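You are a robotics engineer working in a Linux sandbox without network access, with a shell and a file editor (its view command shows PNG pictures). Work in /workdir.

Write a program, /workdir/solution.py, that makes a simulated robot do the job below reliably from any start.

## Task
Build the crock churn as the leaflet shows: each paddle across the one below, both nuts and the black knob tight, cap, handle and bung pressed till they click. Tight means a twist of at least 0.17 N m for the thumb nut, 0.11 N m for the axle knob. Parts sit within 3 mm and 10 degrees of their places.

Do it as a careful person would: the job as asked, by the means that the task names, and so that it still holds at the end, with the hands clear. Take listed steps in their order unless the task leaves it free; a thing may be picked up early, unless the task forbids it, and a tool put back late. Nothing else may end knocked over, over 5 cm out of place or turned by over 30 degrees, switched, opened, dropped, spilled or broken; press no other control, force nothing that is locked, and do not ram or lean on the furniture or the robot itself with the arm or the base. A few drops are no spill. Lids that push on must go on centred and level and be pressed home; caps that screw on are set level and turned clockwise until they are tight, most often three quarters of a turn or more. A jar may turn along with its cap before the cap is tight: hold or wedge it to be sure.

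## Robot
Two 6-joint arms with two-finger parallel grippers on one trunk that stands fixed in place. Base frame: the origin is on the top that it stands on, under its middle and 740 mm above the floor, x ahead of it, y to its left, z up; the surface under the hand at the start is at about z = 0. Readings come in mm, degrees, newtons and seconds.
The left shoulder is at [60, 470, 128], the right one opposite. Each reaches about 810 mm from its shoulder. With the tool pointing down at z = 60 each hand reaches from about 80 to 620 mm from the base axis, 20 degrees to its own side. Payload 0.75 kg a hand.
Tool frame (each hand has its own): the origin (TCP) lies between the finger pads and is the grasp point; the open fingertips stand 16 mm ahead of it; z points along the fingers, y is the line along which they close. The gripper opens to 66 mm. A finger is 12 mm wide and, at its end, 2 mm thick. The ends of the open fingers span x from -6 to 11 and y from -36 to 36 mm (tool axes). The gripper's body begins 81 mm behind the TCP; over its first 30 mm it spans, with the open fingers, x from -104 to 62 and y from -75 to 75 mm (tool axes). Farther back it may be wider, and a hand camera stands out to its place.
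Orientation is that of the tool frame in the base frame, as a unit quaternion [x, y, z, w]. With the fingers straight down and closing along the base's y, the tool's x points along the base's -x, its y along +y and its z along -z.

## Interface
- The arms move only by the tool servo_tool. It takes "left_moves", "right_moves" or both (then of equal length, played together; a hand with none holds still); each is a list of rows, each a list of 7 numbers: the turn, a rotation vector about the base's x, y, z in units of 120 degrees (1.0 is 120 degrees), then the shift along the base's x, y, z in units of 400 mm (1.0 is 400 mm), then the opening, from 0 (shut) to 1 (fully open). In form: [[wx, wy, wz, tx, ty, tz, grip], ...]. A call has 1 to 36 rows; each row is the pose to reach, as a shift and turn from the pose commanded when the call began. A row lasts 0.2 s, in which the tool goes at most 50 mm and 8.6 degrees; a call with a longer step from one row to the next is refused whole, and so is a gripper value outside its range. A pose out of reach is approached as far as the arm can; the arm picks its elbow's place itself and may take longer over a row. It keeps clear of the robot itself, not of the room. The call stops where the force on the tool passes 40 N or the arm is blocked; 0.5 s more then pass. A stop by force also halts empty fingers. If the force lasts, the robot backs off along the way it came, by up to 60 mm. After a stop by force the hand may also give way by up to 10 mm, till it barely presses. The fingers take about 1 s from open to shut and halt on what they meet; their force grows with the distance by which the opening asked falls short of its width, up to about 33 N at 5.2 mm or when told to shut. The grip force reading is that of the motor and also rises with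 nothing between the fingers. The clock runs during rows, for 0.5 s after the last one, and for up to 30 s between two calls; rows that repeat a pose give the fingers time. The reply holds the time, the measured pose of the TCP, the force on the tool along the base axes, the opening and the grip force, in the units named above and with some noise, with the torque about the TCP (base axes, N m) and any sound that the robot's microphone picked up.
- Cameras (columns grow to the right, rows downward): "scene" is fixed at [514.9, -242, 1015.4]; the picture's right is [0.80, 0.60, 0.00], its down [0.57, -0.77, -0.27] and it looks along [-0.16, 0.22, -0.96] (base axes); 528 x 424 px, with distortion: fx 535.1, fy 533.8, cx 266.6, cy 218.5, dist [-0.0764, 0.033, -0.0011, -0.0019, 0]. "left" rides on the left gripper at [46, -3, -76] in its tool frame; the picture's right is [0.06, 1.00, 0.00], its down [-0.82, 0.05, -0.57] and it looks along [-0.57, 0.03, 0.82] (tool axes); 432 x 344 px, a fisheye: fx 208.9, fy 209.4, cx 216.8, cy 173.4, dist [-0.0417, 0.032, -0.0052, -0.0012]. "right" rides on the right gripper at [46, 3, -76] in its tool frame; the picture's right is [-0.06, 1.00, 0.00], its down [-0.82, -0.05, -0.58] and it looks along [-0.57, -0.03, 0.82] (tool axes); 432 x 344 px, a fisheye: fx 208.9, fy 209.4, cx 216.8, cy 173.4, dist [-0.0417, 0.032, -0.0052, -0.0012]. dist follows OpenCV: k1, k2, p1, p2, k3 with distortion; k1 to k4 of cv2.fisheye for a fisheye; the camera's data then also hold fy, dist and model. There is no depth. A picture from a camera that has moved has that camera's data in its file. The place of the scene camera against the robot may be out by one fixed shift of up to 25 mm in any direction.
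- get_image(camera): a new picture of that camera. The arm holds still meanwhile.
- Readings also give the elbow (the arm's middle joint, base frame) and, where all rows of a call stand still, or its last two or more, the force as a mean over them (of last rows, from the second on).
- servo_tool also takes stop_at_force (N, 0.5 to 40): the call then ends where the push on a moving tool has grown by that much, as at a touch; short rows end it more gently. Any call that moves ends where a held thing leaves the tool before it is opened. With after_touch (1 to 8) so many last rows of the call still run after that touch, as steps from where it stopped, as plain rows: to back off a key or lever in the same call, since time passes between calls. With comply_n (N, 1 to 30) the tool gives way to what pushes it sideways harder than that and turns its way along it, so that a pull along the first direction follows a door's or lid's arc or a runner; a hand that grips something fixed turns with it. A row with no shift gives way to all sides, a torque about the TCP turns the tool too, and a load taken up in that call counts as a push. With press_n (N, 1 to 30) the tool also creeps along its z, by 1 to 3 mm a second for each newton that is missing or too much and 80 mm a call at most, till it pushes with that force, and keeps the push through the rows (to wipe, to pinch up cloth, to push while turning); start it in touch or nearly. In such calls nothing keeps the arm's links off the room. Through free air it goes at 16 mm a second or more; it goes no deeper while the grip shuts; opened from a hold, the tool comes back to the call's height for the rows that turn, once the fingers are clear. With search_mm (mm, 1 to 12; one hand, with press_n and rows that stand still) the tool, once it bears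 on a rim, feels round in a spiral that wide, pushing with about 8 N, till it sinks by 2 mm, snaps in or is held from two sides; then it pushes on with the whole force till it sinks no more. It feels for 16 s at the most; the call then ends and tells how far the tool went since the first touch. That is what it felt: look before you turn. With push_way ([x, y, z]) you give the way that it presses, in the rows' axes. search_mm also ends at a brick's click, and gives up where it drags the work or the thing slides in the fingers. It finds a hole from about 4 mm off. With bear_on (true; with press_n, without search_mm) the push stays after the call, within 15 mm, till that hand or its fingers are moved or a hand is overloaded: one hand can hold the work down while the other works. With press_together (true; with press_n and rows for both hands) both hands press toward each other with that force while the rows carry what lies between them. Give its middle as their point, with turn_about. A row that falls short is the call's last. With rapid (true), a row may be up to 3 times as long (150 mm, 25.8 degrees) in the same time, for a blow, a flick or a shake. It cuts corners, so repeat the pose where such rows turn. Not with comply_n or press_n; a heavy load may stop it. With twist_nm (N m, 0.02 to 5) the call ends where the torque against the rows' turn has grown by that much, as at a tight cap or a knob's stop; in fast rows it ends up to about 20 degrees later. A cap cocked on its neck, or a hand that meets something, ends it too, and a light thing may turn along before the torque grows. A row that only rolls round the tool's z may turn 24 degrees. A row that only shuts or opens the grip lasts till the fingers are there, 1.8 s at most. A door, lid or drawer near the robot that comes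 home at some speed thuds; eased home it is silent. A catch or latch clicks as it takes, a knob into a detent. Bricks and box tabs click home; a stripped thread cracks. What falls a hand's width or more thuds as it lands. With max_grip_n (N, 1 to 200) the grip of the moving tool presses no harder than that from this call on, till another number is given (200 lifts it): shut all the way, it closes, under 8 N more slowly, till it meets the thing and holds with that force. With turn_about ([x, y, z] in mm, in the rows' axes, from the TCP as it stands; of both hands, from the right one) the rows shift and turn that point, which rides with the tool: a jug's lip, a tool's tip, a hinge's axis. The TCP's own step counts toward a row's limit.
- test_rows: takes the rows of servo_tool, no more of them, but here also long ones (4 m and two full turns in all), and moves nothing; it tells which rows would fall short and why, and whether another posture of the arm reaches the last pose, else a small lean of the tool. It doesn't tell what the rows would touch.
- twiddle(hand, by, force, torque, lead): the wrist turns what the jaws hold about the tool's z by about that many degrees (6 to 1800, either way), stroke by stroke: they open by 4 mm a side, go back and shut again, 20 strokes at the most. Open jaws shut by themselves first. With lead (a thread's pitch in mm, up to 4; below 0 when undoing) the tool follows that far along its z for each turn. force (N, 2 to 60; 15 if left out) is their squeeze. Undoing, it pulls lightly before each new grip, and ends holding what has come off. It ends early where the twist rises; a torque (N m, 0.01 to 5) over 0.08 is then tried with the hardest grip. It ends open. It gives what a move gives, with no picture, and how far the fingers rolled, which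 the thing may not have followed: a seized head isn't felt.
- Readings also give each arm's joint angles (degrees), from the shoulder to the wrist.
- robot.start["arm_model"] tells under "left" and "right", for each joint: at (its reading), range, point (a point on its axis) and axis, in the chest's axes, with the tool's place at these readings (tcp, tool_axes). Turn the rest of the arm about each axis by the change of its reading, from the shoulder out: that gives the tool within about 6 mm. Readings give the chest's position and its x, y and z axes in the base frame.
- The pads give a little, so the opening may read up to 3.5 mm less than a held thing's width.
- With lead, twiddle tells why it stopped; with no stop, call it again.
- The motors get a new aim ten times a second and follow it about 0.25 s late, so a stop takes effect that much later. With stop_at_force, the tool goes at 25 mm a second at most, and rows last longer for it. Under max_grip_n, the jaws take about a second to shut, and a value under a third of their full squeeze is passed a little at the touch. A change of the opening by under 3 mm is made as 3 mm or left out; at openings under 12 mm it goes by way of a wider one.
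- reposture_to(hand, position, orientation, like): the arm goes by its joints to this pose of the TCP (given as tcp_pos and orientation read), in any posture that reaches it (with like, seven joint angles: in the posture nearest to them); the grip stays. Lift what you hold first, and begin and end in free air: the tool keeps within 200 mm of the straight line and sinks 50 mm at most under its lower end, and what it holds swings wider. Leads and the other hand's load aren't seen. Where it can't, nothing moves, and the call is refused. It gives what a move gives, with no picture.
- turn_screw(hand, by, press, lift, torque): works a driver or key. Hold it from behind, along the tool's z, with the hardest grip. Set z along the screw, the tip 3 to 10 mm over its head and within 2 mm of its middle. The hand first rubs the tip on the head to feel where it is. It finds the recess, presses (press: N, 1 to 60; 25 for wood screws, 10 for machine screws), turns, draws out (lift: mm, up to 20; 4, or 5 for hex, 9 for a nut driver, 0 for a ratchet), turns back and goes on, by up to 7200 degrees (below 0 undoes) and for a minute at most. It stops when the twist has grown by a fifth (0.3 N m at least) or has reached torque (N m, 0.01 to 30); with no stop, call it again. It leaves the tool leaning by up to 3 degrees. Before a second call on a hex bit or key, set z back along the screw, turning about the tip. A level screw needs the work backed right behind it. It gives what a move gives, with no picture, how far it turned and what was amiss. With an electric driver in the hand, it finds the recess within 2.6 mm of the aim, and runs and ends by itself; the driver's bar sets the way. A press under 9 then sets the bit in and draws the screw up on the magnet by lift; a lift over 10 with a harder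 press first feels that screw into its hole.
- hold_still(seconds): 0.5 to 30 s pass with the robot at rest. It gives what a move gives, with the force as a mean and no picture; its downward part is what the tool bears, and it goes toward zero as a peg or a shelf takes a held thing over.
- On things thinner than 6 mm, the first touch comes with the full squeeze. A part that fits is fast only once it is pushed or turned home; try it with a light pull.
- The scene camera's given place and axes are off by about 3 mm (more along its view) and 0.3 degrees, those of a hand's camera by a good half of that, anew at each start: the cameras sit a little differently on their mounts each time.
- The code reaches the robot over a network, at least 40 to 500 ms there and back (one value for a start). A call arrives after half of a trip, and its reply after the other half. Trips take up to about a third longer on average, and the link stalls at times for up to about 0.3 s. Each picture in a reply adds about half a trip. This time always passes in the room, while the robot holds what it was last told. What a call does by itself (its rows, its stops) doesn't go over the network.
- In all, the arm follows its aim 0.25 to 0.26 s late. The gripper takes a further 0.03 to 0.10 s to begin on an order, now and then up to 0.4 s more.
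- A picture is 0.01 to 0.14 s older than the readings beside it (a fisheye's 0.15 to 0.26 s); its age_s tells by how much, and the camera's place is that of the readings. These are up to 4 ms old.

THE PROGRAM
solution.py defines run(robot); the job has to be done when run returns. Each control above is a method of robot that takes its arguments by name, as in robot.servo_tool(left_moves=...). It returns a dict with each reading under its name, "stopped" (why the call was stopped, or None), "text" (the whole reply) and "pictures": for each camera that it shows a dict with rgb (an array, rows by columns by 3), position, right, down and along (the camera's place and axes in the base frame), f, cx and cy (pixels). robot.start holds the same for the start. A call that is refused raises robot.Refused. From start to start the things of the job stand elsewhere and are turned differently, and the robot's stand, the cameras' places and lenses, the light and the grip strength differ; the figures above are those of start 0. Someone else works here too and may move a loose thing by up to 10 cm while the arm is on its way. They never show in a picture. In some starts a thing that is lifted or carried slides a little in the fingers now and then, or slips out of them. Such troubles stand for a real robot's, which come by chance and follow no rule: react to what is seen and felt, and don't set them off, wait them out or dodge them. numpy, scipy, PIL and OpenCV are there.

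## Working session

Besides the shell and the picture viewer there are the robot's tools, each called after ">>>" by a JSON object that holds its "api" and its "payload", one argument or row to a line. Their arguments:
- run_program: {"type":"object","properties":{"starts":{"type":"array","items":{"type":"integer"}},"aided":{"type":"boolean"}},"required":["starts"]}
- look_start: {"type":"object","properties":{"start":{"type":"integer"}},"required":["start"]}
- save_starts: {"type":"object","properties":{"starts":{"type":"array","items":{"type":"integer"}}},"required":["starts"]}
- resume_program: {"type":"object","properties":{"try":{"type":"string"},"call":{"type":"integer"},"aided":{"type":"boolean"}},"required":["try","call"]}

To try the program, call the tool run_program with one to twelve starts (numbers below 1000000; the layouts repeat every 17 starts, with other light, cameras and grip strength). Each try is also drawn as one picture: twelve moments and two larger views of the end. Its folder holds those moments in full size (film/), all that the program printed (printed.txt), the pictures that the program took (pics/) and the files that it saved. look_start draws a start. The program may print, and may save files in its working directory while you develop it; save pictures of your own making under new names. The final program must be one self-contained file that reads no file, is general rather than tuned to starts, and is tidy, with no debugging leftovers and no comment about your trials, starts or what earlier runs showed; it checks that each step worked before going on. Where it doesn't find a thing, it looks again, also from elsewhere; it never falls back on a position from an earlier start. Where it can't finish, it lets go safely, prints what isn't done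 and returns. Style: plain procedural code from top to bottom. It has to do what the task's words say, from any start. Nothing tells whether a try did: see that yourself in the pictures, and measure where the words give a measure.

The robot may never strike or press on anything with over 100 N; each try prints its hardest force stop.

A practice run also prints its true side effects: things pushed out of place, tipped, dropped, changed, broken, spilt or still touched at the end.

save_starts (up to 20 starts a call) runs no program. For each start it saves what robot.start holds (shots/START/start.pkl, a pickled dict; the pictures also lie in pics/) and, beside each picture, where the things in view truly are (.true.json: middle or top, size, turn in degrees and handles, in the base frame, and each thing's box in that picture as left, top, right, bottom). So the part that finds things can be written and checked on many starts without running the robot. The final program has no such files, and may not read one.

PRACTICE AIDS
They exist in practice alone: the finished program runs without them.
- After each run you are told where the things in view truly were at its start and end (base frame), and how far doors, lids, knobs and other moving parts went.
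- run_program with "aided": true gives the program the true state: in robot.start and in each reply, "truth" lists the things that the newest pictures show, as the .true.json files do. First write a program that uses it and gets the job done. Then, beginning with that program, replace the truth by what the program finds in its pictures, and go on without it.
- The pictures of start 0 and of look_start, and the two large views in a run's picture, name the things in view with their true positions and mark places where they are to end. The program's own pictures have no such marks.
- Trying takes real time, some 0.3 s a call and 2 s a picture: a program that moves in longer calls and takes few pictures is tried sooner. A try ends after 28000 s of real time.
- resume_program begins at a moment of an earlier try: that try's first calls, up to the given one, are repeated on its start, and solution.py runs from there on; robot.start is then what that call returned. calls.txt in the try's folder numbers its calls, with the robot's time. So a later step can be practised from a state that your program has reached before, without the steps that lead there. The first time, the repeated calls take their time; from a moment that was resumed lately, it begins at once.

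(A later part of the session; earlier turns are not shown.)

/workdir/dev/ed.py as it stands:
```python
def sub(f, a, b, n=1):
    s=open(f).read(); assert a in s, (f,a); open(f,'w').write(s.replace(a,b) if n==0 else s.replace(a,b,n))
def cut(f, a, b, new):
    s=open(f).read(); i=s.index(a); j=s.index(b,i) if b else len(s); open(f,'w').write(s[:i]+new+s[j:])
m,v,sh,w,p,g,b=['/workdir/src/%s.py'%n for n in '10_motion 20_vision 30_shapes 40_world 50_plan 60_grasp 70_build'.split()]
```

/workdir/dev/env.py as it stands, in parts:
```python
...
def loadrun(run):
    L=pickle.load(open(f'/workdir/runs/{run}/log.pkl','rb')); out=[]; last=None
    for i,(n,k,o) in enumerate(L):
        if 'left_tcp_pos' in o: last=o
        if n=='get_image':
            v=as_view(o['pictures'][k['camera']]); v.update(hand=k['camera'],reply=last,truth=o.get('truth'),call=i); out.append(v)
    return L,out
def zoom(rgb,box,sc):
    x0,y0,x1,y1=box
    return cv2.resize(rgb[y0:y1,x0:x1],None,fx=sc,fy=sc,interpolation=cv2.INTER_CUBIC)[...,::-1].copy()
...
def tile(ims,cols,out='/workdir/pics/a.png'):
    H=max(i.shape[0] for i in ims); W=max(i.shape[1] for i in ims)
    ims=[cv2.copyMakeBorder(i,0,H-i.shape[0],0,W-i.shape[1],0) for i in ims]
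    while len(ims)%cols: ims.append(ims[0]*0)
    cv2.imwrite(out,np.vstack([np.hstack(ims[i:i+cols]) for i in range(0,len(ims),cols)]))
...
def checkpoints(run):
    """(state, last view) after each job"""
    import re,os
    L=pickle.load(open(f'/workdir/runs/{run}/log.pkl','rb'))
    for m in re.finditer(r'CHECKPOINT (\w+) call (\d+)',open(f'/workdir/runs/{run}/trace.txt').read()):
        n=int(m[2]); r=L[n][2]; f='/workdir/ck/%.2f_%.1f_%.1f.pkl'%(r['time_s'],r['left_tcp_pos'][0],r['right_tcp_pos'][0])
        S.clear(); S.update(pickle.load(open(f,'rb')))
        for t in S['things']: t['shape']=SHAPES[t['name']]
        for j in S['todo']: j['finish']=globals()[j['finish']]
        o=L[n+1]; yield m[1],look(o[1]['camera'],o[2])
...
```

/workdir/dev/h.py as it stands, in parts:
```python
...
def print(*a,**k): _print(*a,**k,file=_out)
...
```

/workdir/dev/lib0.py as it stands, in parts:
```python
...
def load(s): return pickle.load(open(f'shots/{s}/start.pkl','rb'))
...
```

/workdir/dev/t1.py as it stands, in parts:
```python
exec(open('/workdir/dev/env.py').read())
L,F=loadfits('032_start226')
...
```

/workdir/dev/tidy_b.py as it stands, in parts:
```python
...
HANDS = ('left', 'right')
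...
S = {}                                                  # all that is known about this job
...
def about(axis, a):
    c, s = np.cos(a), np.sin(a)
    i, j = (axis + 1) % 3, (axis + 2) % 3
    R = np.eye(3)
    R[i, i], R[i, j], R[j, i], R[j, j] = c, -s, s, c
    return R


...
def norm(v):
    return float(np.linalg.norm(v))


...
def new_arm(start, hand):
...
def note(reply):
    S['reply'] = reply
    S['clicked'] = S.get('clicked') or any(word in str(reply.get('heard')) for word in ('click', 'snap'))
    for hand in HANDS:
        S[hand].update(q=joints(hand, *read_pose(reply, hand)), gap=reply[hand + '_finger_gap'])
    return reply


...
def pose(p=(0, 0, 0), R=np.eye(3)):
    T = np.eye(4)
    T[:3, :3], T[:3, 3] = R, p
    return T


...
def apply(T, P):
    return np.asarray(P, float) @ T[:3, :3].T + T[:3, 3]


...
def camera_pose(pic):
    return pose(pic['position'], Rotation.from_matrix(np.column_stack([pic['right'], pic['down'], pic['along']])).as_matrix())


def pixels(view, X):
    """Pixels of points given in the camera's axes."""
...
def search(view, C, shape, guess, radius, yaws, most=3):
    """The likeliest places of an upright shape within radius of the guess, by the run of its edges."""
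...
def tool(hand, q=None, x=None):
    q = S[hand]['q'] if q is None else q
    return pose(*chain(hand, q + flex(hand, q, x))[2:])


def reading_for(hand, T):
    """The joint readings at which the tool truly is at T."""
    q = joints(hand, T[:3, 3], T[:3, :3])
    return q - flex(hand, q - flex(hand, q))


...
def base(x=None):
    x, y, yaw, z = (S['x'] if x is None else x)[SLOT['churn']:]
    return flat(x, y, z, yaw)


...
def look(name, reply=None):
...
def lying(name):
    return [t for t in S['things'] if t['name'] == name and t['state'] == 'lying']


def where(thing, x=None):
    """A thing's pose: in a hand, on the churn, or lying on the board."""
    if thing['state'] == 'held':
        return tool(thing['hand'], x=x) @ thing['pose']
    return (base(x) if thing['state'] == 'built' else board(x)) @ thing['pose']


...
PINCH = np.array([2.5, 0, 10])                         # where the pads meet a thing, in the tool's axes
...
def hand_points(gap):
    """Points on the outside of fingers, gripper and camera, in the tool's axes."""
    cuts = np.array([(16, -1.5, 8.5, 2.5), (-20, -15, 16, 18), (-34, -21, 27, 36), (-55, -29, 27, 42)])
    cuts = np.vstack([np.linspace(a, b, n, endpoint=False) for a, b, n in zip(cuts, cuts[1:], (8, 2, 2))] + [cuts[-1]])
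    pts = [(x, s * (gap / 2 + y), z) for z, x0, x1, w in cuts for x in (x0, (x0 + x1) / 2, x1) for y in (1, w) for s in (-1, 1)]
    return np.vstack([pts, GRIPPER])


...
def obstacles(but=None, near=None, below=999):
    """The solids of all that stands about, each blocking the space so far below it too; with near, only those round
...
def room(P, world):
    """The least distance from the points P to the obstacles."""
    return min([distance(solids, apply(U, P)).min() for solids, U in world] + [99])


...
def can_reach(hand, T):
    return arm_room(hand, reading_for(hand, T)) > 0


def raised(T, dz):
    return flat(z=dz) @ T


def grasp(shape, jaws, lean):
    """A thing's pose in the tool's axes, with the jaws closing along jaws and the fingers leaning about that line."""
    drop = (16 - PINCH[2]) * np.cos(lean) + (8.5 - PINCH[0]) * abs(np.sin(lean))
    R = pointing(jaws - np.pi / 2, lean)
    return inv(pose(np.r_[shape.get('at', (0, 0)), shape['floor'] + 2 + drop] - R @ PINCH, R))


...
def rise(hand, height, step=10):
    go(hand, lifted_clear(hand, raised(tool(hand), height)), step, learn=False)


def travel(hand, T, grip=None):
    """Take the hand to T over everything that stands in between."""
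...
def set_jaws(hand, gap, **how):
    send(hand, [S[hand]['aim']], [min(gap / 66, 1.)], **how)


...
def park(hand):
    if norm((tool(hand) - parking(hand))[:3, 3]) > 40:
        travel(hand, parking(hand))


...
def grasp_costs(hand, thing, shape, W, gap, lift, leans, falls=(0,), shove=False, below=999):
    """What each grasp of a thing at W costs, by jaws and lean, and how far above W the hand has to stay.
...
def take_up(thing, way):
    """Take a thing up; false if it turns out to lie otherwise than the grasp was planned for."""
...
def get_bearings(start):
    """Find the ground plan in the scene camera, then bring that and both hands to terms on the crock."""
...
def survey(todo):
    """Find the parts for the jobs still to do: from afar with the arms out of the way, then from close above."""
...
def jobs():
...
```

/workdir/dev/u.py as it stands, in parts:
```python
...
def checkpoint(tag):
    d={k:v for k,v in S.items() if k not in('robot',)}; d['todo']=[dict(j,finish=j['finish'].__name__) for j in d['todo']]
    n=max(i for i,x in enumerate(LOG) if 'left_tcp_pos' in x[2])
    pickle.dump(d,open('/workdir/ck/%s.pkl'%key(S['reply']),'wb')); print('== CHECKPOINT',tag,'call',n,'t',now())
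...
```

```bash
cd /workdir; cat dev/u.py > dev/x.py; cat >> dev/x.py <<'E'
def tell(tag):
    look('scene'); t=LOG[-1][2].get('truth') or []
    print(tag,'; '.join('%s %s tilt %s z %s'%(NAMES[x['name']],x['centre'],x.get('tilt'),x['foot_top_z']) for x in t if x['name'] in NAMES and (x.get('tilt') or 0)>3))
def drop(thing,rng):
    shape=thing['shape']; leans=np.radians([-42,42,-24,24,0]); best=(np.inf,)
    for hand in HANDS:
        c=grasp_costs(hand,thing,shape,where(thing),shape['width']+18,45,leans)[0]+np.array([0,0,60,60,100])
        i,j=np.unravel_index(c.argmin(),c.shape)
        if c[i,j]<best[0]: best=(c[i,j],hand,i,j)
    if not np.isfinite(best[0]): return print('cannot',thing['name'])
    _,hand,i,j=best
    for _ in range(3):
        way=dict(hand=hand,shape=shape,grasp=grasp(shape,np.radians(shape['jaws'][i]),leans[j]),gap=shape['width']+18)
        if take_up(thing,way): break
    else: return
    T0=tool(hand); want=rng.choice([40,70,95,130]); h=rng.uniform(40,110)
    for tilt in range(want,0,-10):
        opts=[]
        for s in (1,-1):
            for yaw in range(0,360,20):
                R=about(2,np.radians(yaw))@T0[:3,:3]@about(1,s*np.radians(tilt))
                p=apply(T0,PINCH)*(1,1,0)+(0,0,h+10+(90 if thing['name']=='shaft' else 0)); T=pose(p,R)@pose(-PINCH)
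                pts=hand_points(66)
                if can_reach(hand,T) and apply(T,pts)[:,2].min()>30 and room(apply(T,pts),obstacles())>15: opts.append((np.abs(reading_for(hand,T)-S[hand]['q']).max(),T))
        if opts: break
    travel(hand,raised(T0,80)); travel(hand,min(opts,key=first)[1]); set_jaws(hand,66); S[hand]['held']=None
    S['things']=[t for t in S['things'] if t is not thing]; print('dropped',thing['name'],'tilt',tilt,'h %.0f'%h)
    rise(hand,60)
def _run(robot):
    S.clear(); S.update(robot=robot,slack=0); todo=jobs()
    for hand in HANDS: new_arm(robot.start,hand)
    note(robot.start); get_bearings(robot.start); survey(todo)
    rng=np.random.default_rng(int(abs(robot.start['left_tcp_pos'][0]*10)))
    order=[lying(n)[0] for n in ('wheel','handle','bung','knob','cap')]+lying('nut')+lying('pinion')+sorted(lying('paddle'),key=lambda t:norm((where(t)-base())[:2,3]))[:2]+lying('shaft')
    for t in order:
        try: drop(t,rng)
        except Trouble as e:
            print('TROUBLE',e)
            for h in HANDS:
                S[h]['held']=None
                if tool(h)[2,3]<200: set_jaws(h,50); rise(h,50)
            S['things']=[x for x in S['things'] if x is not t]
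    for h in HANDS: park(h)
    tell('AFTER'); S['todo']=todo; checkpoint('dropped')
    survey(todo); S['todo']=todo; 
    for h in HANDS: park(h)
    checkpoint('surveyed')
E
./mk x
```

```text
(no output)
```

>>> {"api": "run_program", "payload": {
  "starts": [0,1,2,3,5,17],
  "aided": true
}}

```text
start 0: the program ran to its end; ended at 485 s after 224 calls; force stops 0; side effects: none; picture: runs/042_start0/film.png
truly, at the start (base frame, mm): churn crock middle [290.0, 31.0, 62.0], turned 46.0 degrees; dasher shaft middle [355.0, 170.0, 64.0], turned 46.0 degrees; churn paddle middle [139.0, -247.0, 17.0], turned 46.0 degrees; churn paddle middle [226.0, -158.0, 17.0], turned 46.0 degrees; churn paddle middle [183.0, -290.0, 17.0], turned 46.0 degrees; churn paddle middle [270.0, -201.0, 17.0], turned 46.0 degrees; gear plate middle [101.0, -121.0, 42.0], turned 46.0 degrees; brass pinion middle [441.0, 86.0, 16.0], turned 46.0 degrees; crank wheel middle [456.0, 246.0, 21.0], turned 46.0 degrees; thumb nut middle [491.0, 38.0, 16.0], turned 46.0 degrees; thumb nut middle [535.0, 82.0, 16.0], turned 46.0 degrees; shaft cap middle [484.0, 131.0, 17.0], turned 46.0 degrees; axle knob middle [578.0, 127.0, 16.0], turned 46.0 degrees; crank handle middle [620.0, 171.0, 35.0], turned 46.0 degrees; cork bung middle [549.0, 198.0, 21.0], turned 46.0 degrees; crock churn leaflet middle [169.0, 226.0, 133.0], turned 45.0 degrees
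truly, at the end (base frame, mm): churn crock middle [290.0, 31.0, 62.0], turned 46.0 degrees; dasher shaft middle [332.0, 212.0, 17.0], turned -138.0 degrees; churn paddle middle [139.0, -247.0, 17.0], turned 46.0 degrees; churn paddle middle [260.0, -153.0, 22.0], turned -21.0 degrees; churn paddle middle [183.0, -290.0, 17.0], turned 46.0 degrees; churn paddle middle [311.0, -181.0, 22.0], turned 39.0 degrees; gear plate middle [101.0, -121.0, 42.0], turned 46.0 degrees; brass pinion middle [426.0, 67.0, 16.0], turned -177.0 degrees; crank wheel middle [419.0, 209.0, 21.0], turned 26.0 degrees; thumb nut middle [493.0, 20.0, 16.0], turned 170.0 degrees; thumb nut middle [550.0, 84.0, 16.0], turned -75.0 degrees; shaft cap middle [517.0, 148.0, 17.0], turned 172.0 degrees; axle knob middle [581.0, 109.0, 16.0], turned 150.0 degrees; crank handle middle [624.0, 169.0, 19.0], turned -84.0 degrees; cork bung middle [552.0, 198.0, 22.0], turned 49.0 degrees; crock churn leaflet middle [169.0, 226.0, 133.0], turned 45.0 degrees

start 1: the program ran to its end; ended at 420 s after 206 calls; force stops 0; side effects: cc nut1 on the floor; picture: runs/042_start1/film.png
truly, at the start (base frame, mm): churn crock middle [322.0, -60.0, 62.0], turned 135.0 degrees; dasher shaft middle [184.0, 7.0, 64.0], turned 135.0 degrees; churn paddle middle [598.0, -216.0, 17.0], turned 135.0 degrees; churn paddle middle [509.0, -127.0, 17.0], turned 135.0 degrees; churn paddle middle [641.0, -172.0, 17.0], turned 135.0 degrees; churn paddle middle [553.0, -83.0, 17.0], turned 135.0 degrees; gear plate middle [470.0, -251.0, 42.0], turned 135.0 degrees; brass pinion middle [269.0, 92.0, 16.0], turned 135.0 degrees; crank wheel middle [110.0, 110.0, 21.0], turned 135.0 degrees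; thumb nut middle [318.0, 141.0, 16.0], turned 135.0 degrees; thumb nut middle [274.0, 185.0, 16.0], turned 135.0 degrees; shaft cap middle [225.0, 136.0, 17.0], turned 135.0 degrees; axle knob middle [230.0, 230.0, 16.0], turned 135.0 degrees; crank handle middle [187.0, 272.0, 35.0], turned 135.0 degrees; cork bung middle [159.0, 202.0, 21.0], turned 135.0 degrees; crock churn leaflet middle [162.0, -227.0, 133.0], turned 136.0 degrees
truly, at the end (base frame, mm): churn crock middle [322.0, -60.0, 62.0], turned 135.0 degrees; dasher shaft middle [173.0, -20.0, 27.0], turned -112.0 degrees; churn paddle middle [598.0, -216.0, 17.0], turned 135.0 degrees; churn paddle middle [545.0, -126.0, 17.0], turned 10.0 degrees; churn paddle middle [641.0, -172.0, 17.0], turned 135.0 degrees; churn paddle middle [553.0, -83.0, 17.0], turned 135.0 degrees; gear plate middle [470.0, -251.0, 42.0], turned 135.0 degrees; brass pinion middle [281.0, 91.0, 16.0], turned 136.0 degrees; crank wheel middle [113.0, 73.0, 21.0], turned 33.0 degrees; thumb nut middle [344.0, 146.0, 16.0], turned 167.0 degrees; thumb nut middle [188.0, 353.0, -734.0], turned 22.0 degrees; shaft cap middle [228.0, 126.0, 17.0], turned 108.0 degrees; axle knob middle [224.0, 229.0, 16.0], turned 71.0 degrees; crank handle middle [190.0, 279.0, 19.0], turned -175.0 degrees; cork bung middle [161.0, 188.0, 21.0], turned 144.0 degrees; crock churn leaflet middle [162.0, -227.0, 133.0], turned 136.0 degrees

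start 2: the program ran to its end; ended at 485 s after 223 calls; force stops 0; side effects: none; picture: runs/042_start2/film.png
truly, at the start (base frame, mm): churn crock middle [319.0, -62.0, 62.0], turned 134.0 degrees; dasher shaft middle [182.0, 7.0, 64.0], turned 134.0 degrees; churn paddle middle [593.0, -221.0, 17.0], turned 134.0 degrees; churn paddle middle [506.0, -132.0, 17.0], turned 134.0 degrees; churn paddle middle [637.0, -178.0, 17.0], turned 134.0 degrees; churn paddle middle [550.0, -88.0, 17.0], turned 134.0 degrees; gear plate middle [465.0, -255.0, 42.0], turned 134.0 degrees; brass pinion middle [268.0, 91.0, 16.0], turned 134.0 degrees; crank wheel middle [110.0, 111.0, 21.0], turned 134.0 degrees; thumb nut middle [319.0, 140.0, 16.0], turned 134.0 degrees; thumb nut middle [275.0, 184.0, 16.0], turned 134.0 degrees; shaft cap middle [225.0, 135.0, 17.0], turned 134.0 degrees; axle knob middle [232.0, 229.0, 16.0], turned 134.0 degrees; crank handle middle [190.0, 272.0, 35.0], turned 134.0 degrees; cork bung middle [160.0, 202.0, 21.0], turned 134.0 degrees; crock churn leaflet middle [172.0, -234.0, 133.0], turned 135.0 degrees
truly, at the end (base frame, mm): churn crock middle [319.0, -62.0, 62.0], turned 134.0 degrees; dasher shaft middle [168.0, -25.0, 24.0], turned -113.0 degrees; churn paddle middle [593.0, -221.0, 17.0], turned 134.0 degrees; churn paddle middle [545.0, -136.0, 17.0], turned -27.0 degrees; churn paddle middle [637.0, -178.0, 17.0], turned 134.0 degrees; churn paddle middle [585.0, -44.0, 12.0], turned 10.0 degrees; gear plate middle [465.0, -255.0, 42.0], turned 134.0 degrees; brass pinion middle [265.0, 97.0, 16.0], turned 47.0 degrees; crank wheel middle [92.0, 93.0, 21.0], turned 129.0 degrees; thumb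 nut middle [345.0, 105.0, 16.0], turned -19.0 degrees; thumb nut middle [286.0, 174.0, 16.0], turned 137.0 degrees; shaft cap middle [234.0, 124.0, 17.0], turned 111.0 degrees; axle knob middle [260.0, 231.0, 16.0], turned 159.0 degrees; crank handle middle [174.0, 248.0, 19.0], turned 137.0 degrees; cork bung middle [161.0, 205.0, 22.0], turned -142.0 degrees; crock churn leaflet middle [172.0, -234.0, 133.0], turned 135.0 degrees

start 3: the program ran to its end; ended at 532 s after 213 calls; force stops 0; side effects: none; picture: runs/042_start3/film.png
truly, at the start (base frame, mm): churn crock middle [314.0, -57.0, 62.0], turned 134.0 degrees; dasher shaft middle [177.0, 12.0, 64.0], turned 134.0 degrees; churn paddle middle [589.0, -215.0, 17.0], turned 134.0 degrees; churn paddle middle [501.0, -126.0, 17.0], turned 134.0 degrees; churn paddle middle [633.0, -172.0, 17.0], turned 134.0 degrees; churn paddle middle [545.0, -82.0, 17.0], turned 134.0 degrees; gear plate middle [461.0, -249.0, 42.0], turned 134.0 degrees; brass pinion middle [263.0, 96.0, 16.0], turned 134.0 degrees; crank wheel middle [104.0, 115.0, 21.0], turned 134.0 degrees; thumb nut middle [313.0, 145.0, 16.0], turned 134.0 degrees; thumb nut middle [269.0, 189.0, 16.0], turned 134.0 degrees; shaft cap middle [219.0, 140.0, 17.0], turned 134.0 degrees; axle knob middle [225.0, 234.0, 16.0], turned 134.0 degrees; crank handle middle [183.0, 277.0, 35.0], turned 134.0 degrees; cork bung middle [154.0, 206.0, 21.0], turned 134.0 degrees; crock churn leaflet middle [163.0, -219.0, 133.0], turned 135.0 degrees
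truly, at the end (base frame, mm): churn crock middle [314.0, -57.0, 62.0], turned 134.0 degrees; dasher shaft middle [177.0, 12.0, 64.0], turned 134.0 degrees; churn paddle middle [589.0, -215.0, 17.0], turned 134.0 degrees; churn paddle middle [486.0, -118.0, 17.0], turned 109.0 degrees; churn paddle middle [633.0, -172.0, 17.0], turned 134.0 degrees; churn paddle middle [550.0, -81.0, 17.0], turned 117.0 degrees; gear plate middle [461.0, -249.0, 42.0], turned 134.0 degrees; brass pinion middle [282.0, 76.0, 16.0], turned 94.0 degrees; crank wheel middle [69.0, 137.0, 21.0], turned 61.0 degrees; thumb nut middle [334.0, 146.0, 16.0], turned -164.0 degrees; thumb nut middle [270.0, 183.0, 22.0], turned -171.0 degrees; shaft cap middle [213.0, 140.0, 17.0], turned 12.0 degrees; axle knob middle [230.0, 223.0, 16.0], turned 99.0 degrees; crank handle middle [167.0, 271.0, 19.0], turned 102.0 degrees; cork bung middle [157.0, 196.0, 21.0], turned 159.0 degrees; crock churn leaflet middle [163.0, -219.0, 133.0], turned 135.0 degrees

start 5: the program ran to its end; ended at 434 s after 209 calls; force stops 0; side effects: none; picture: runs/042_start5/film.png
truly, at the start (base frame, mm): churn crock middle [322.0, -60.0, 62.0], turned 135.0 degrees; dasher shaft middle [184.0, 7.0, 64.0], turned 135.0 degrees; churn paddle middle [598.0, -216.0, 17.0], turned 135.0 degrees; churn paddle middle [509.0, -127.0, 17.0], turned 135.0 degrees; churn paddle middle [641.0, -172.0, 17.0], turned 135.0 degrees; churn paddle middle [553.0, -83.0, 17.0], turned 135.0 degrees; gear plate middle [470.0, -251.0, 42.0], turned 135.0 degrees; brass pinion middle [269.0, 92.0, 16.0], turned 135.0 degrees; crank wheel middle [110.0, 110.0, 21.0], turned 135.0 degrees; thumb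 nut middle [318.0, 141.0, 16.0], turned 135.0 degrees; thumb nut middle [274.0, 185.0, 16.0], turned 135.0 degrees; shaft cap middle [225.0, 136.0, 17.0], turned 135.0 degrees; axle knob middle [230.0, 230.0, 16.0], turned 135.0 degrees; crank handle middle [187.0, 272.0, 35.0], turned 135.0 degrees; cork bung middle [159.0, 202.0, 21.0], turned 135.0 degrees; crock churn leaflet middle [163.0, -219.0, 133.0], turned 135.0 degrees
truly, at the end (base frame, mm): churn crock middle [322.0, -60.0, 62.0], turned 135.0 degrees; dasher shaft middle [186.0, 9.0, 31.0], turned -142.0 degrees; churn paddle middle [598.0, -216.0, 17.0], turned 135.0 degrees; churn paddle middle [453.0, -90.0, 22.0], turned 142.0 degrees; churn paddle middle [641.0, -172.0, 17.0], turned 135.0 degrees; churn paddle middle [553.0, -83.0, 17.0], turned 135.0 degrees; gear plate middle [470.0, -251.0, 42.0], turned 135.0 degrees; brass pinion middle [284.0, 93.0, 16.0], turned 139.0 degrees; crank wheel middle [73.0, 152.0, 21.0], turned 48.0 degrees; thumb nut middle [327.0, 130.0, 16.0], turned 135.0 degrees; thumb nut middle [294.0, 146.0, 16.0], turned -81.0 degrees; shaft cap middle [221.0, 140.0, 17.0], turned 15.0 degrees; axle knob middle [231.0, 228.0, 22.0], turned 81.0 degrees; crank handle middle [201.0, 269.0, 19.0], turned -172.0 degrees; cork bung middle [165.0, 190.0, 22.0], turned 174.0 degrees; crock churn leaflet middle [163.0, -219.0, 133.0], turned 135.0 degrees

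start 17: the program ran to its end; ended at 522 s after 216 calls; force stops 0; side effects: none; picture: runs/042_start17/film.png
truly, at the start (base frame, mm): churn crock middle [290.0, 31.0, 62.0], turned 46.0 degrees; dasher shaft middle [355.0, 170.0, 64.0], turned 46.0 degrees; churn paddle middle [139.0, -247.0, 17.0], turned 46.0 degrees; churn paddle middle [226.0, -158.0, 17.0], turned 46.0 degrees; churn paddle middle [183.0, -290.0, 17.0], turned 46.0 degrees; churn paddle middle [270.0, -201.0, 17.0], turned 46.0 degrees; gear plate middle [101.0, -121.0, 42.0], turned 46.0 degrees; brass pinion middle [441.0, 86.0, 16.0], turned 46.0 degrees; crank wheel middle [456.0, 246.0, 21.0], turned 46.0 degrees; thumb nut middle [491.0, 38.0, 16.0], turned 46.0 degrees; thumb nut middle [535.0, 82.0, 16.0], turned 46.0 degrees; shaft cap middle [484.0, 131.0, 17.0], turned 46.0 degrees; axle knob middle [578.0, 127.0, 16.0], turned 46.0 degrees; crank handle middle [620.0, 171.0, 35.0], turned 46.0 degrees; cork bung middle [549.0, 198.0, 21.0], turned 46.0 degrees; crock churn leaflet middle [169.0, 226.0, 133.0], turned 45.0 degrees
truly, at the end (base frame, mm): churn crock middle [290.0, 31.0, 62.0], turned 46.0 degrees; dasher shaft middle [366.0, 200.0, 27.0], turned 68.0 degrees; churn paddle middle [139.0, -247.0, 17.0], turned 46.0 degrees; churn paddle middle [261.0, -139.0, 17.0], turned 42.0 degrees; churn paddle middle [183.0, -290.0, 17.0], turned 46.0 degrees; churn paddle middle [305.0, -187.0, 17.0], turned 26.0 degrees; gear plate middle [101.0, -121.0, 42.0], turned 46.0 degrees; brass pinion middle [442.0, 72.0, 16.0], turned 26.0 degrees; crank wheel middle [441.0, 226.0, 21.0], turned 46.0 degrees; thumb nut middle [537.0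, 30.0, 16.0], turned 43.0 degrees; thumb nut middle [529.0, 72.0, 22.0], turned -174.0 degrees; shaft cap middle [479.0, 110.0, 17.0], turned -127.0 degrees; axle knob middle [579.0, 127.0, 22.0], turned -161.0 degrees; crank handle middle [609.0, 167.0, 19.0], turned -72.0 degrees; cork bung middle [549.0, 190.0, 22.0], turned 176.0 degrees; crock churn leaflet middle [169.0, 226.0, 133.0], turned 45.0 degrees
```

```bash
cd /workdir; python - <<'E'
exec(open('dev/env.py').read())
NAMES={'churn paddle':'paddle','dasher shaft':'shaft','brass pinion':'pinion','crank wheel':'wheel','thumb nut':'nut','shaft cap':'cap','axle knob':'knob','crank handle':'handle','cork bung':'bung'}
import re
ims=[]
for d in sorted(glob.glob('runs/042_*')):
    L=pickle.load(open(d+'/log.pkl','rb')); txt=open(d+'/trace.txt').read()
    n=int(re.search(r'CHECKPOINT dropped call (\d+)',txt)[1])
    print(d,n,re.findall(r'dropped (\w+ tilt \d+ h \d+)',txt),re.findall('TROUBLE.*',txt))
    print('   ',re.findall('AFTER.*',txt)[0])
    print('   ',re.findall('survey cpu.*',txt)[-1][:700])
    best={}
    for c in range(n,len(L)):
        o=L[c][2]
        if L[c][0]!='get_image' or L[c][1]['camera']=='scene': continue
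        pic=list(o['pictures'].values())[0]
        for k,t in enumerate(o.get('truth',[])):
            if t['name'] in NAMES and (t.get('tilt') or 0)>3:
                X=apply(inv(camera_pose(pic)),t['centre']); uv=pixels(pic,X); key=(t['name'],round(t['centre'][0]/5),round(t['centre'][1]/5))
                cost=norm(X)+200*(uv[1]>130 and abs(uv[0]-216)>50)
                if key not in best or cost<best[key][0]: best[key]=(cost,pic,uv,X,t)
    for key,(cost,pic,uv,X,t) in best.items():
        if NAMES[t['name']] in('paddle','pinion') and t['tilt']>170: continue
        cx,cy=uv.round().astype(int); h=int((60 if NAMES[t['name']] in('shaft','paddle','wheel') else 30)*pic['f']/norm(X))+4
        rgb=cv2.copyMakeBorder(pic['rgb'],200,200,200,200,0); x0,y0=cx-h+200,cy-h+200
        im=zoom(rgb,(x0,y0,x0+2*h,y0+2*h),200/(2*h)); cv2.putText(im,'%s %s %.0f'%(d.split('start')[1],NAMES[t['name']],t['tilt']),(3,14),0,.5,(0,255,255),1); ims.append((t['name'],im))
tile([i for _,i in sorted(ims,key=first)],9)
print(L[-1][2]['truth'][3])
E
```

```text
runs/042_start0 201 ['wheel tilt 95 h 102', 'handle tilt 100 h 75', 'bung tilt 40 h 77', 'knob tilt 70 h 70', 'cap tilt 40 h 86', 'nut tilt 70 h 105', 'nut tilt 70 h 98', 'pinion tilt 95 h 58', 'paddle tilt 120 h 78', 'paddle tilt 70 h 55', 'shaft tilt 40 h 66'] []
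    AFTER shaft [332.0, 212.0, 17.0] tilt 93 z [6.0, 29.0]; paddle [260.0, -153.0, 22.0] tilt 90 z [6.0, 38.0]; paddle [311.0, -181.0, 22.0] tilt 90 z [2.0, 43.0]; cap [517.0, 148.0, 17.0] tilt 180 z [10.0, 24.0]; handle [624.0, 169.0, 19.0] tilt 87 z [5.0, 32.0]; bung [552.0, 198.0, 22.0] tilt 80 z [4.0, 41.0]
    survey cpu 99 plate 0.74 [-238, 34, 12, 0] wheel 0.82 [220, 31, 0, -20] paddle 0.87 [-302, -83, 0, 0] paddle 0.82 [-302, -146, 0, 0] nut 0.81 [221, -151, 0, 0] nut 0.80 [136, -153, 0, 0] knob 0.74 [261, -154, 0, 0] pinion 0.66 [121, -74, 0, -117]
runs/042_start1 183 ['wheel tilt 70 h 110', 'handle tilt 70 h 81', 'bung tilt 40 h 91', 'knob tilt 130 h 100', 'cap tilt 40 h 54', 'nut tilt 70 h 96', 'nut tilt 95 h 69', 'pinion tilt 40 h 87', 'paddle tilt 95 h 80', 'shaft tilt 70 h 43'] []
    AFTER shaft [173.0, -20.0, 27.0] tilt 76 z [5.0, 49.0]; paddle [545.0, -126.0, 17.0] tilt 180 z [10.0, 23.0]; knob [224.0, 229.0, 16.0] tilt 180 z [10.0, 22.0]; handle [190.0, 279.0, 19.0] tilt 87 z [5.0, 32.0]
    survey cpu 81 plate 0.70 [-243, 27, 12, 0] wheel 0.75 [241, 52, 0, -101] paddle 0.84 [-308, -89, 0, 180] paddle 0.81 [-308, -151, 0, -180] paddle 0.80 [-182, -151, 0, 179] paddle 0.79 [-206, -115, 0, -125] nut 0.79 [130, -162, 0, 180] cap 0.72 [197, -66, 0, 180] pinion 0.68 [136, -78, 0, -180] bung 0.72 [289, -64, 0, -135] nut 0.72 [274, -137, 0, -135]
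runs/042_start17 193 ['wheel tilt 40 h 96', 'handle tilt 70 h 98', 'bung tilt 90 h 58', 'knob tilt 70 h 70', 'cap tilt 120 h 79', 'nut tilt 40 h 89', 'nut tilt 110 h 105', 'pinion tilt 40 h 89', 'paddle tilt 70 h 105', 'paddle tilt 70 h 42', 'shaft tilt 95 h 84'] []
    AFTER shaft [366.0, 200.0, 27.0] tilt 78 z [6.0, 47.0]; nut [537.0, 30.0, 16.0] tilt 180 z [10.0, 22.0]; nut [529.0, 72.0, 22.0] tilt 90 z [5.0, 38.0]; knob [579.0, 127.0, 22.0] tilt 87 z [5.0, 39.0]; handle [609.0, 167.0, 19.0] tilt 87 z [5.0, 32.0]; bung [549.0, 190.0, 22.0] tilt 90 z [5.0, 39.0]
    survey cpu 75 plate 0.76 [-238, 32, 12, 1] wheel 0.76 [246, 26, 0, -2] paddle 0.89 [-301, -85, 0, 0] paddle 0.85 [-139, -97, 0, -4] paddle 0.81 [-300, -148, 0, 0] paddle 0.81 [-143, -164, 0, -20] shaft 0.48 [-316, -19, 22, 2] cap 0.75 [189, -81, 0, 0] pinion 0.66 [136, -81, 0, -92] nut 0.47 [172, -177, 0, 0]
runs/042_start2 200 ['handle tilt 95 h 48', 'bung tilt 40 h 40', 'knob tilt 100 h 43', 'cap tilt 40 h 50', 'nut tilt 40 h 86', 'nut tilt 40 h 75', 'pinion tilt 130 h 90', 'paddle tilt 85 h 61', 'paddle tilt 95 h 70', 'shaft tilt 70 h 78'] ['TROUBLE the left arm was stopped on its way']
    AFTER shaft [168.0, -25.0, 24.0] tilt 72 z [-2.0, 49.0]; paddle [585.0, -44.0, 12.0] tilt 90 z [-2.0, 27.0]; pinion [265.0, 97.0, 16.0] tilt 180 z [10.0, 22.0]; wheel [92.0, 93.0, 21.0] tilt 180 z [10.0, 32.0]; nut [345.0, 105.0, 16.0] tilt 180 z [10.0, 22.0]; handle [174.0, 248.0, 19.0] tilt 87 z [5.0, 32.0]; bung [161.0, 205.0, 22.0] tilt 90 z [6.0, 38.0]
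    survey cpu 124 plate 0.71 [-239, 27, 12, 0] paddle 0.86 [-304, -88, 0, 180] paddle 0.86 [-209, -113, 0, -162] paddle 0.85 [-304, -151, 0, 180] nut 0.83 [190, -140, 0, 180] nut 0.73 [101, -134, 0, 180] cap 0.70 [191, -69, 0, 180] pinion 0.68 [151, -72, 0, 93] knob 0.73 [249, -162, 0, -134]
runs/042_start3 190 ['handle tilt 130 h 95', 'bung tilt 70 h 45', 'knob tilt 40 h 104', 'cap tilt 130 h 83', 'nut tilt 70 h 108', 'nut tilt 70 h 106', 'pinion tilt 95 h 47', 'paddle tilt 40 h 49', 'paddle tilt 20 h 44'] ['TROUBLE the left arm was stopped on its way', 'TROUBLE the shaft is not where it was']
    AFTER wheel [69.0, 137.0, 21.0] tilt 180 z [10.0, 32.0]; nut [270.0, 183.0, 22.0] tilt 90 z [5.0, 38.0]; cap [213.0, 140.0, 17.0] tilt 180 z [10.0, 24.0]; handle [167.0, 271.0, 19.0] tilt 87 z [5.0, 32.0]; bung [157.0, 196.0, 21.0] tilt 66 z [2.0, 41.0]
    survey cpu 121 plate 0.76 [-238, 28, 12, 0] wheel 0.50 [-179, -138, 0, 75] paddle 0.89 [-163, -80, 0, 154] paddle 0.89 [-303, -87, 0, 180] paddle 0.88 [-303, -149, 0, 180] shaft 0.64 [145, 45, 0, -167] knob 0.77 [258, -135, 0, 180] nut 0.76 [131, -154, 0, 180] pinion 0.64 [117, -68, 0, -39]
runs/042_start5 186 ['handle tilt 100 h 44', 'bung tilt 95 h 51', 'knob tilt 95 h 82', 'cap tilt 130 h 96', 'nut tilt 40 h 49', 'nut tilt 40 h 74', 'pinion tilt 40 h 90', 'paddle tilt 110 h 107', 'shaft tilt 40 h 57'] ['TROUBLE the left arm was stopped on its way']
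    AFTER shaft [186.0, 9.0, 31.0] tilt 90 z [22.0, 40.0]; paddle [453.0, -90.0, 22.0] tilt 90 z [4.0, 40.0]; wheel [73.0, 152.0, 21.0] tilt 180 z [10.0, 32.0]; nut [294.0, 146.0, 16.0] tilt 180 z [10.0, 22.0]; cap [221.0, 140.0, 17.0] tilt 180 z [10.0, 24.0]; knob [231.0, 228.0, 22.0] tilt 87 z [5.0, 39.0]; handle [201.0, 269.0, 19.0] tilt 87 z [5.0, 32.0]; bung [165.0, 190.0, 22.0] tilt 90 z [5.0, 39.0]
    survey cpu 127 plate 0.76 [-240, 28, 12, 0] wheel 0.47 [-178, -136, 0, -160] paddle 0.89 [-305, -86, 0, 180] paddle 0.87 [-305, -149, 0, -180] paddle 0.49 [-114, -75, 0, -168] nut 0.80 [164, -125, 0, -180] nut 0.77 [130, -137, 0, 180] pinion 0.66 [135, -81, 0, -176]
{'name': 'churn paddle', 'centre': [453.0, -90.0, 22.0], 'size': [88.0, 24.0, 13.0], 'yaw': 142.0, 'tilt': 90, 'foot_top_z': [4.0, 40.0]}
```

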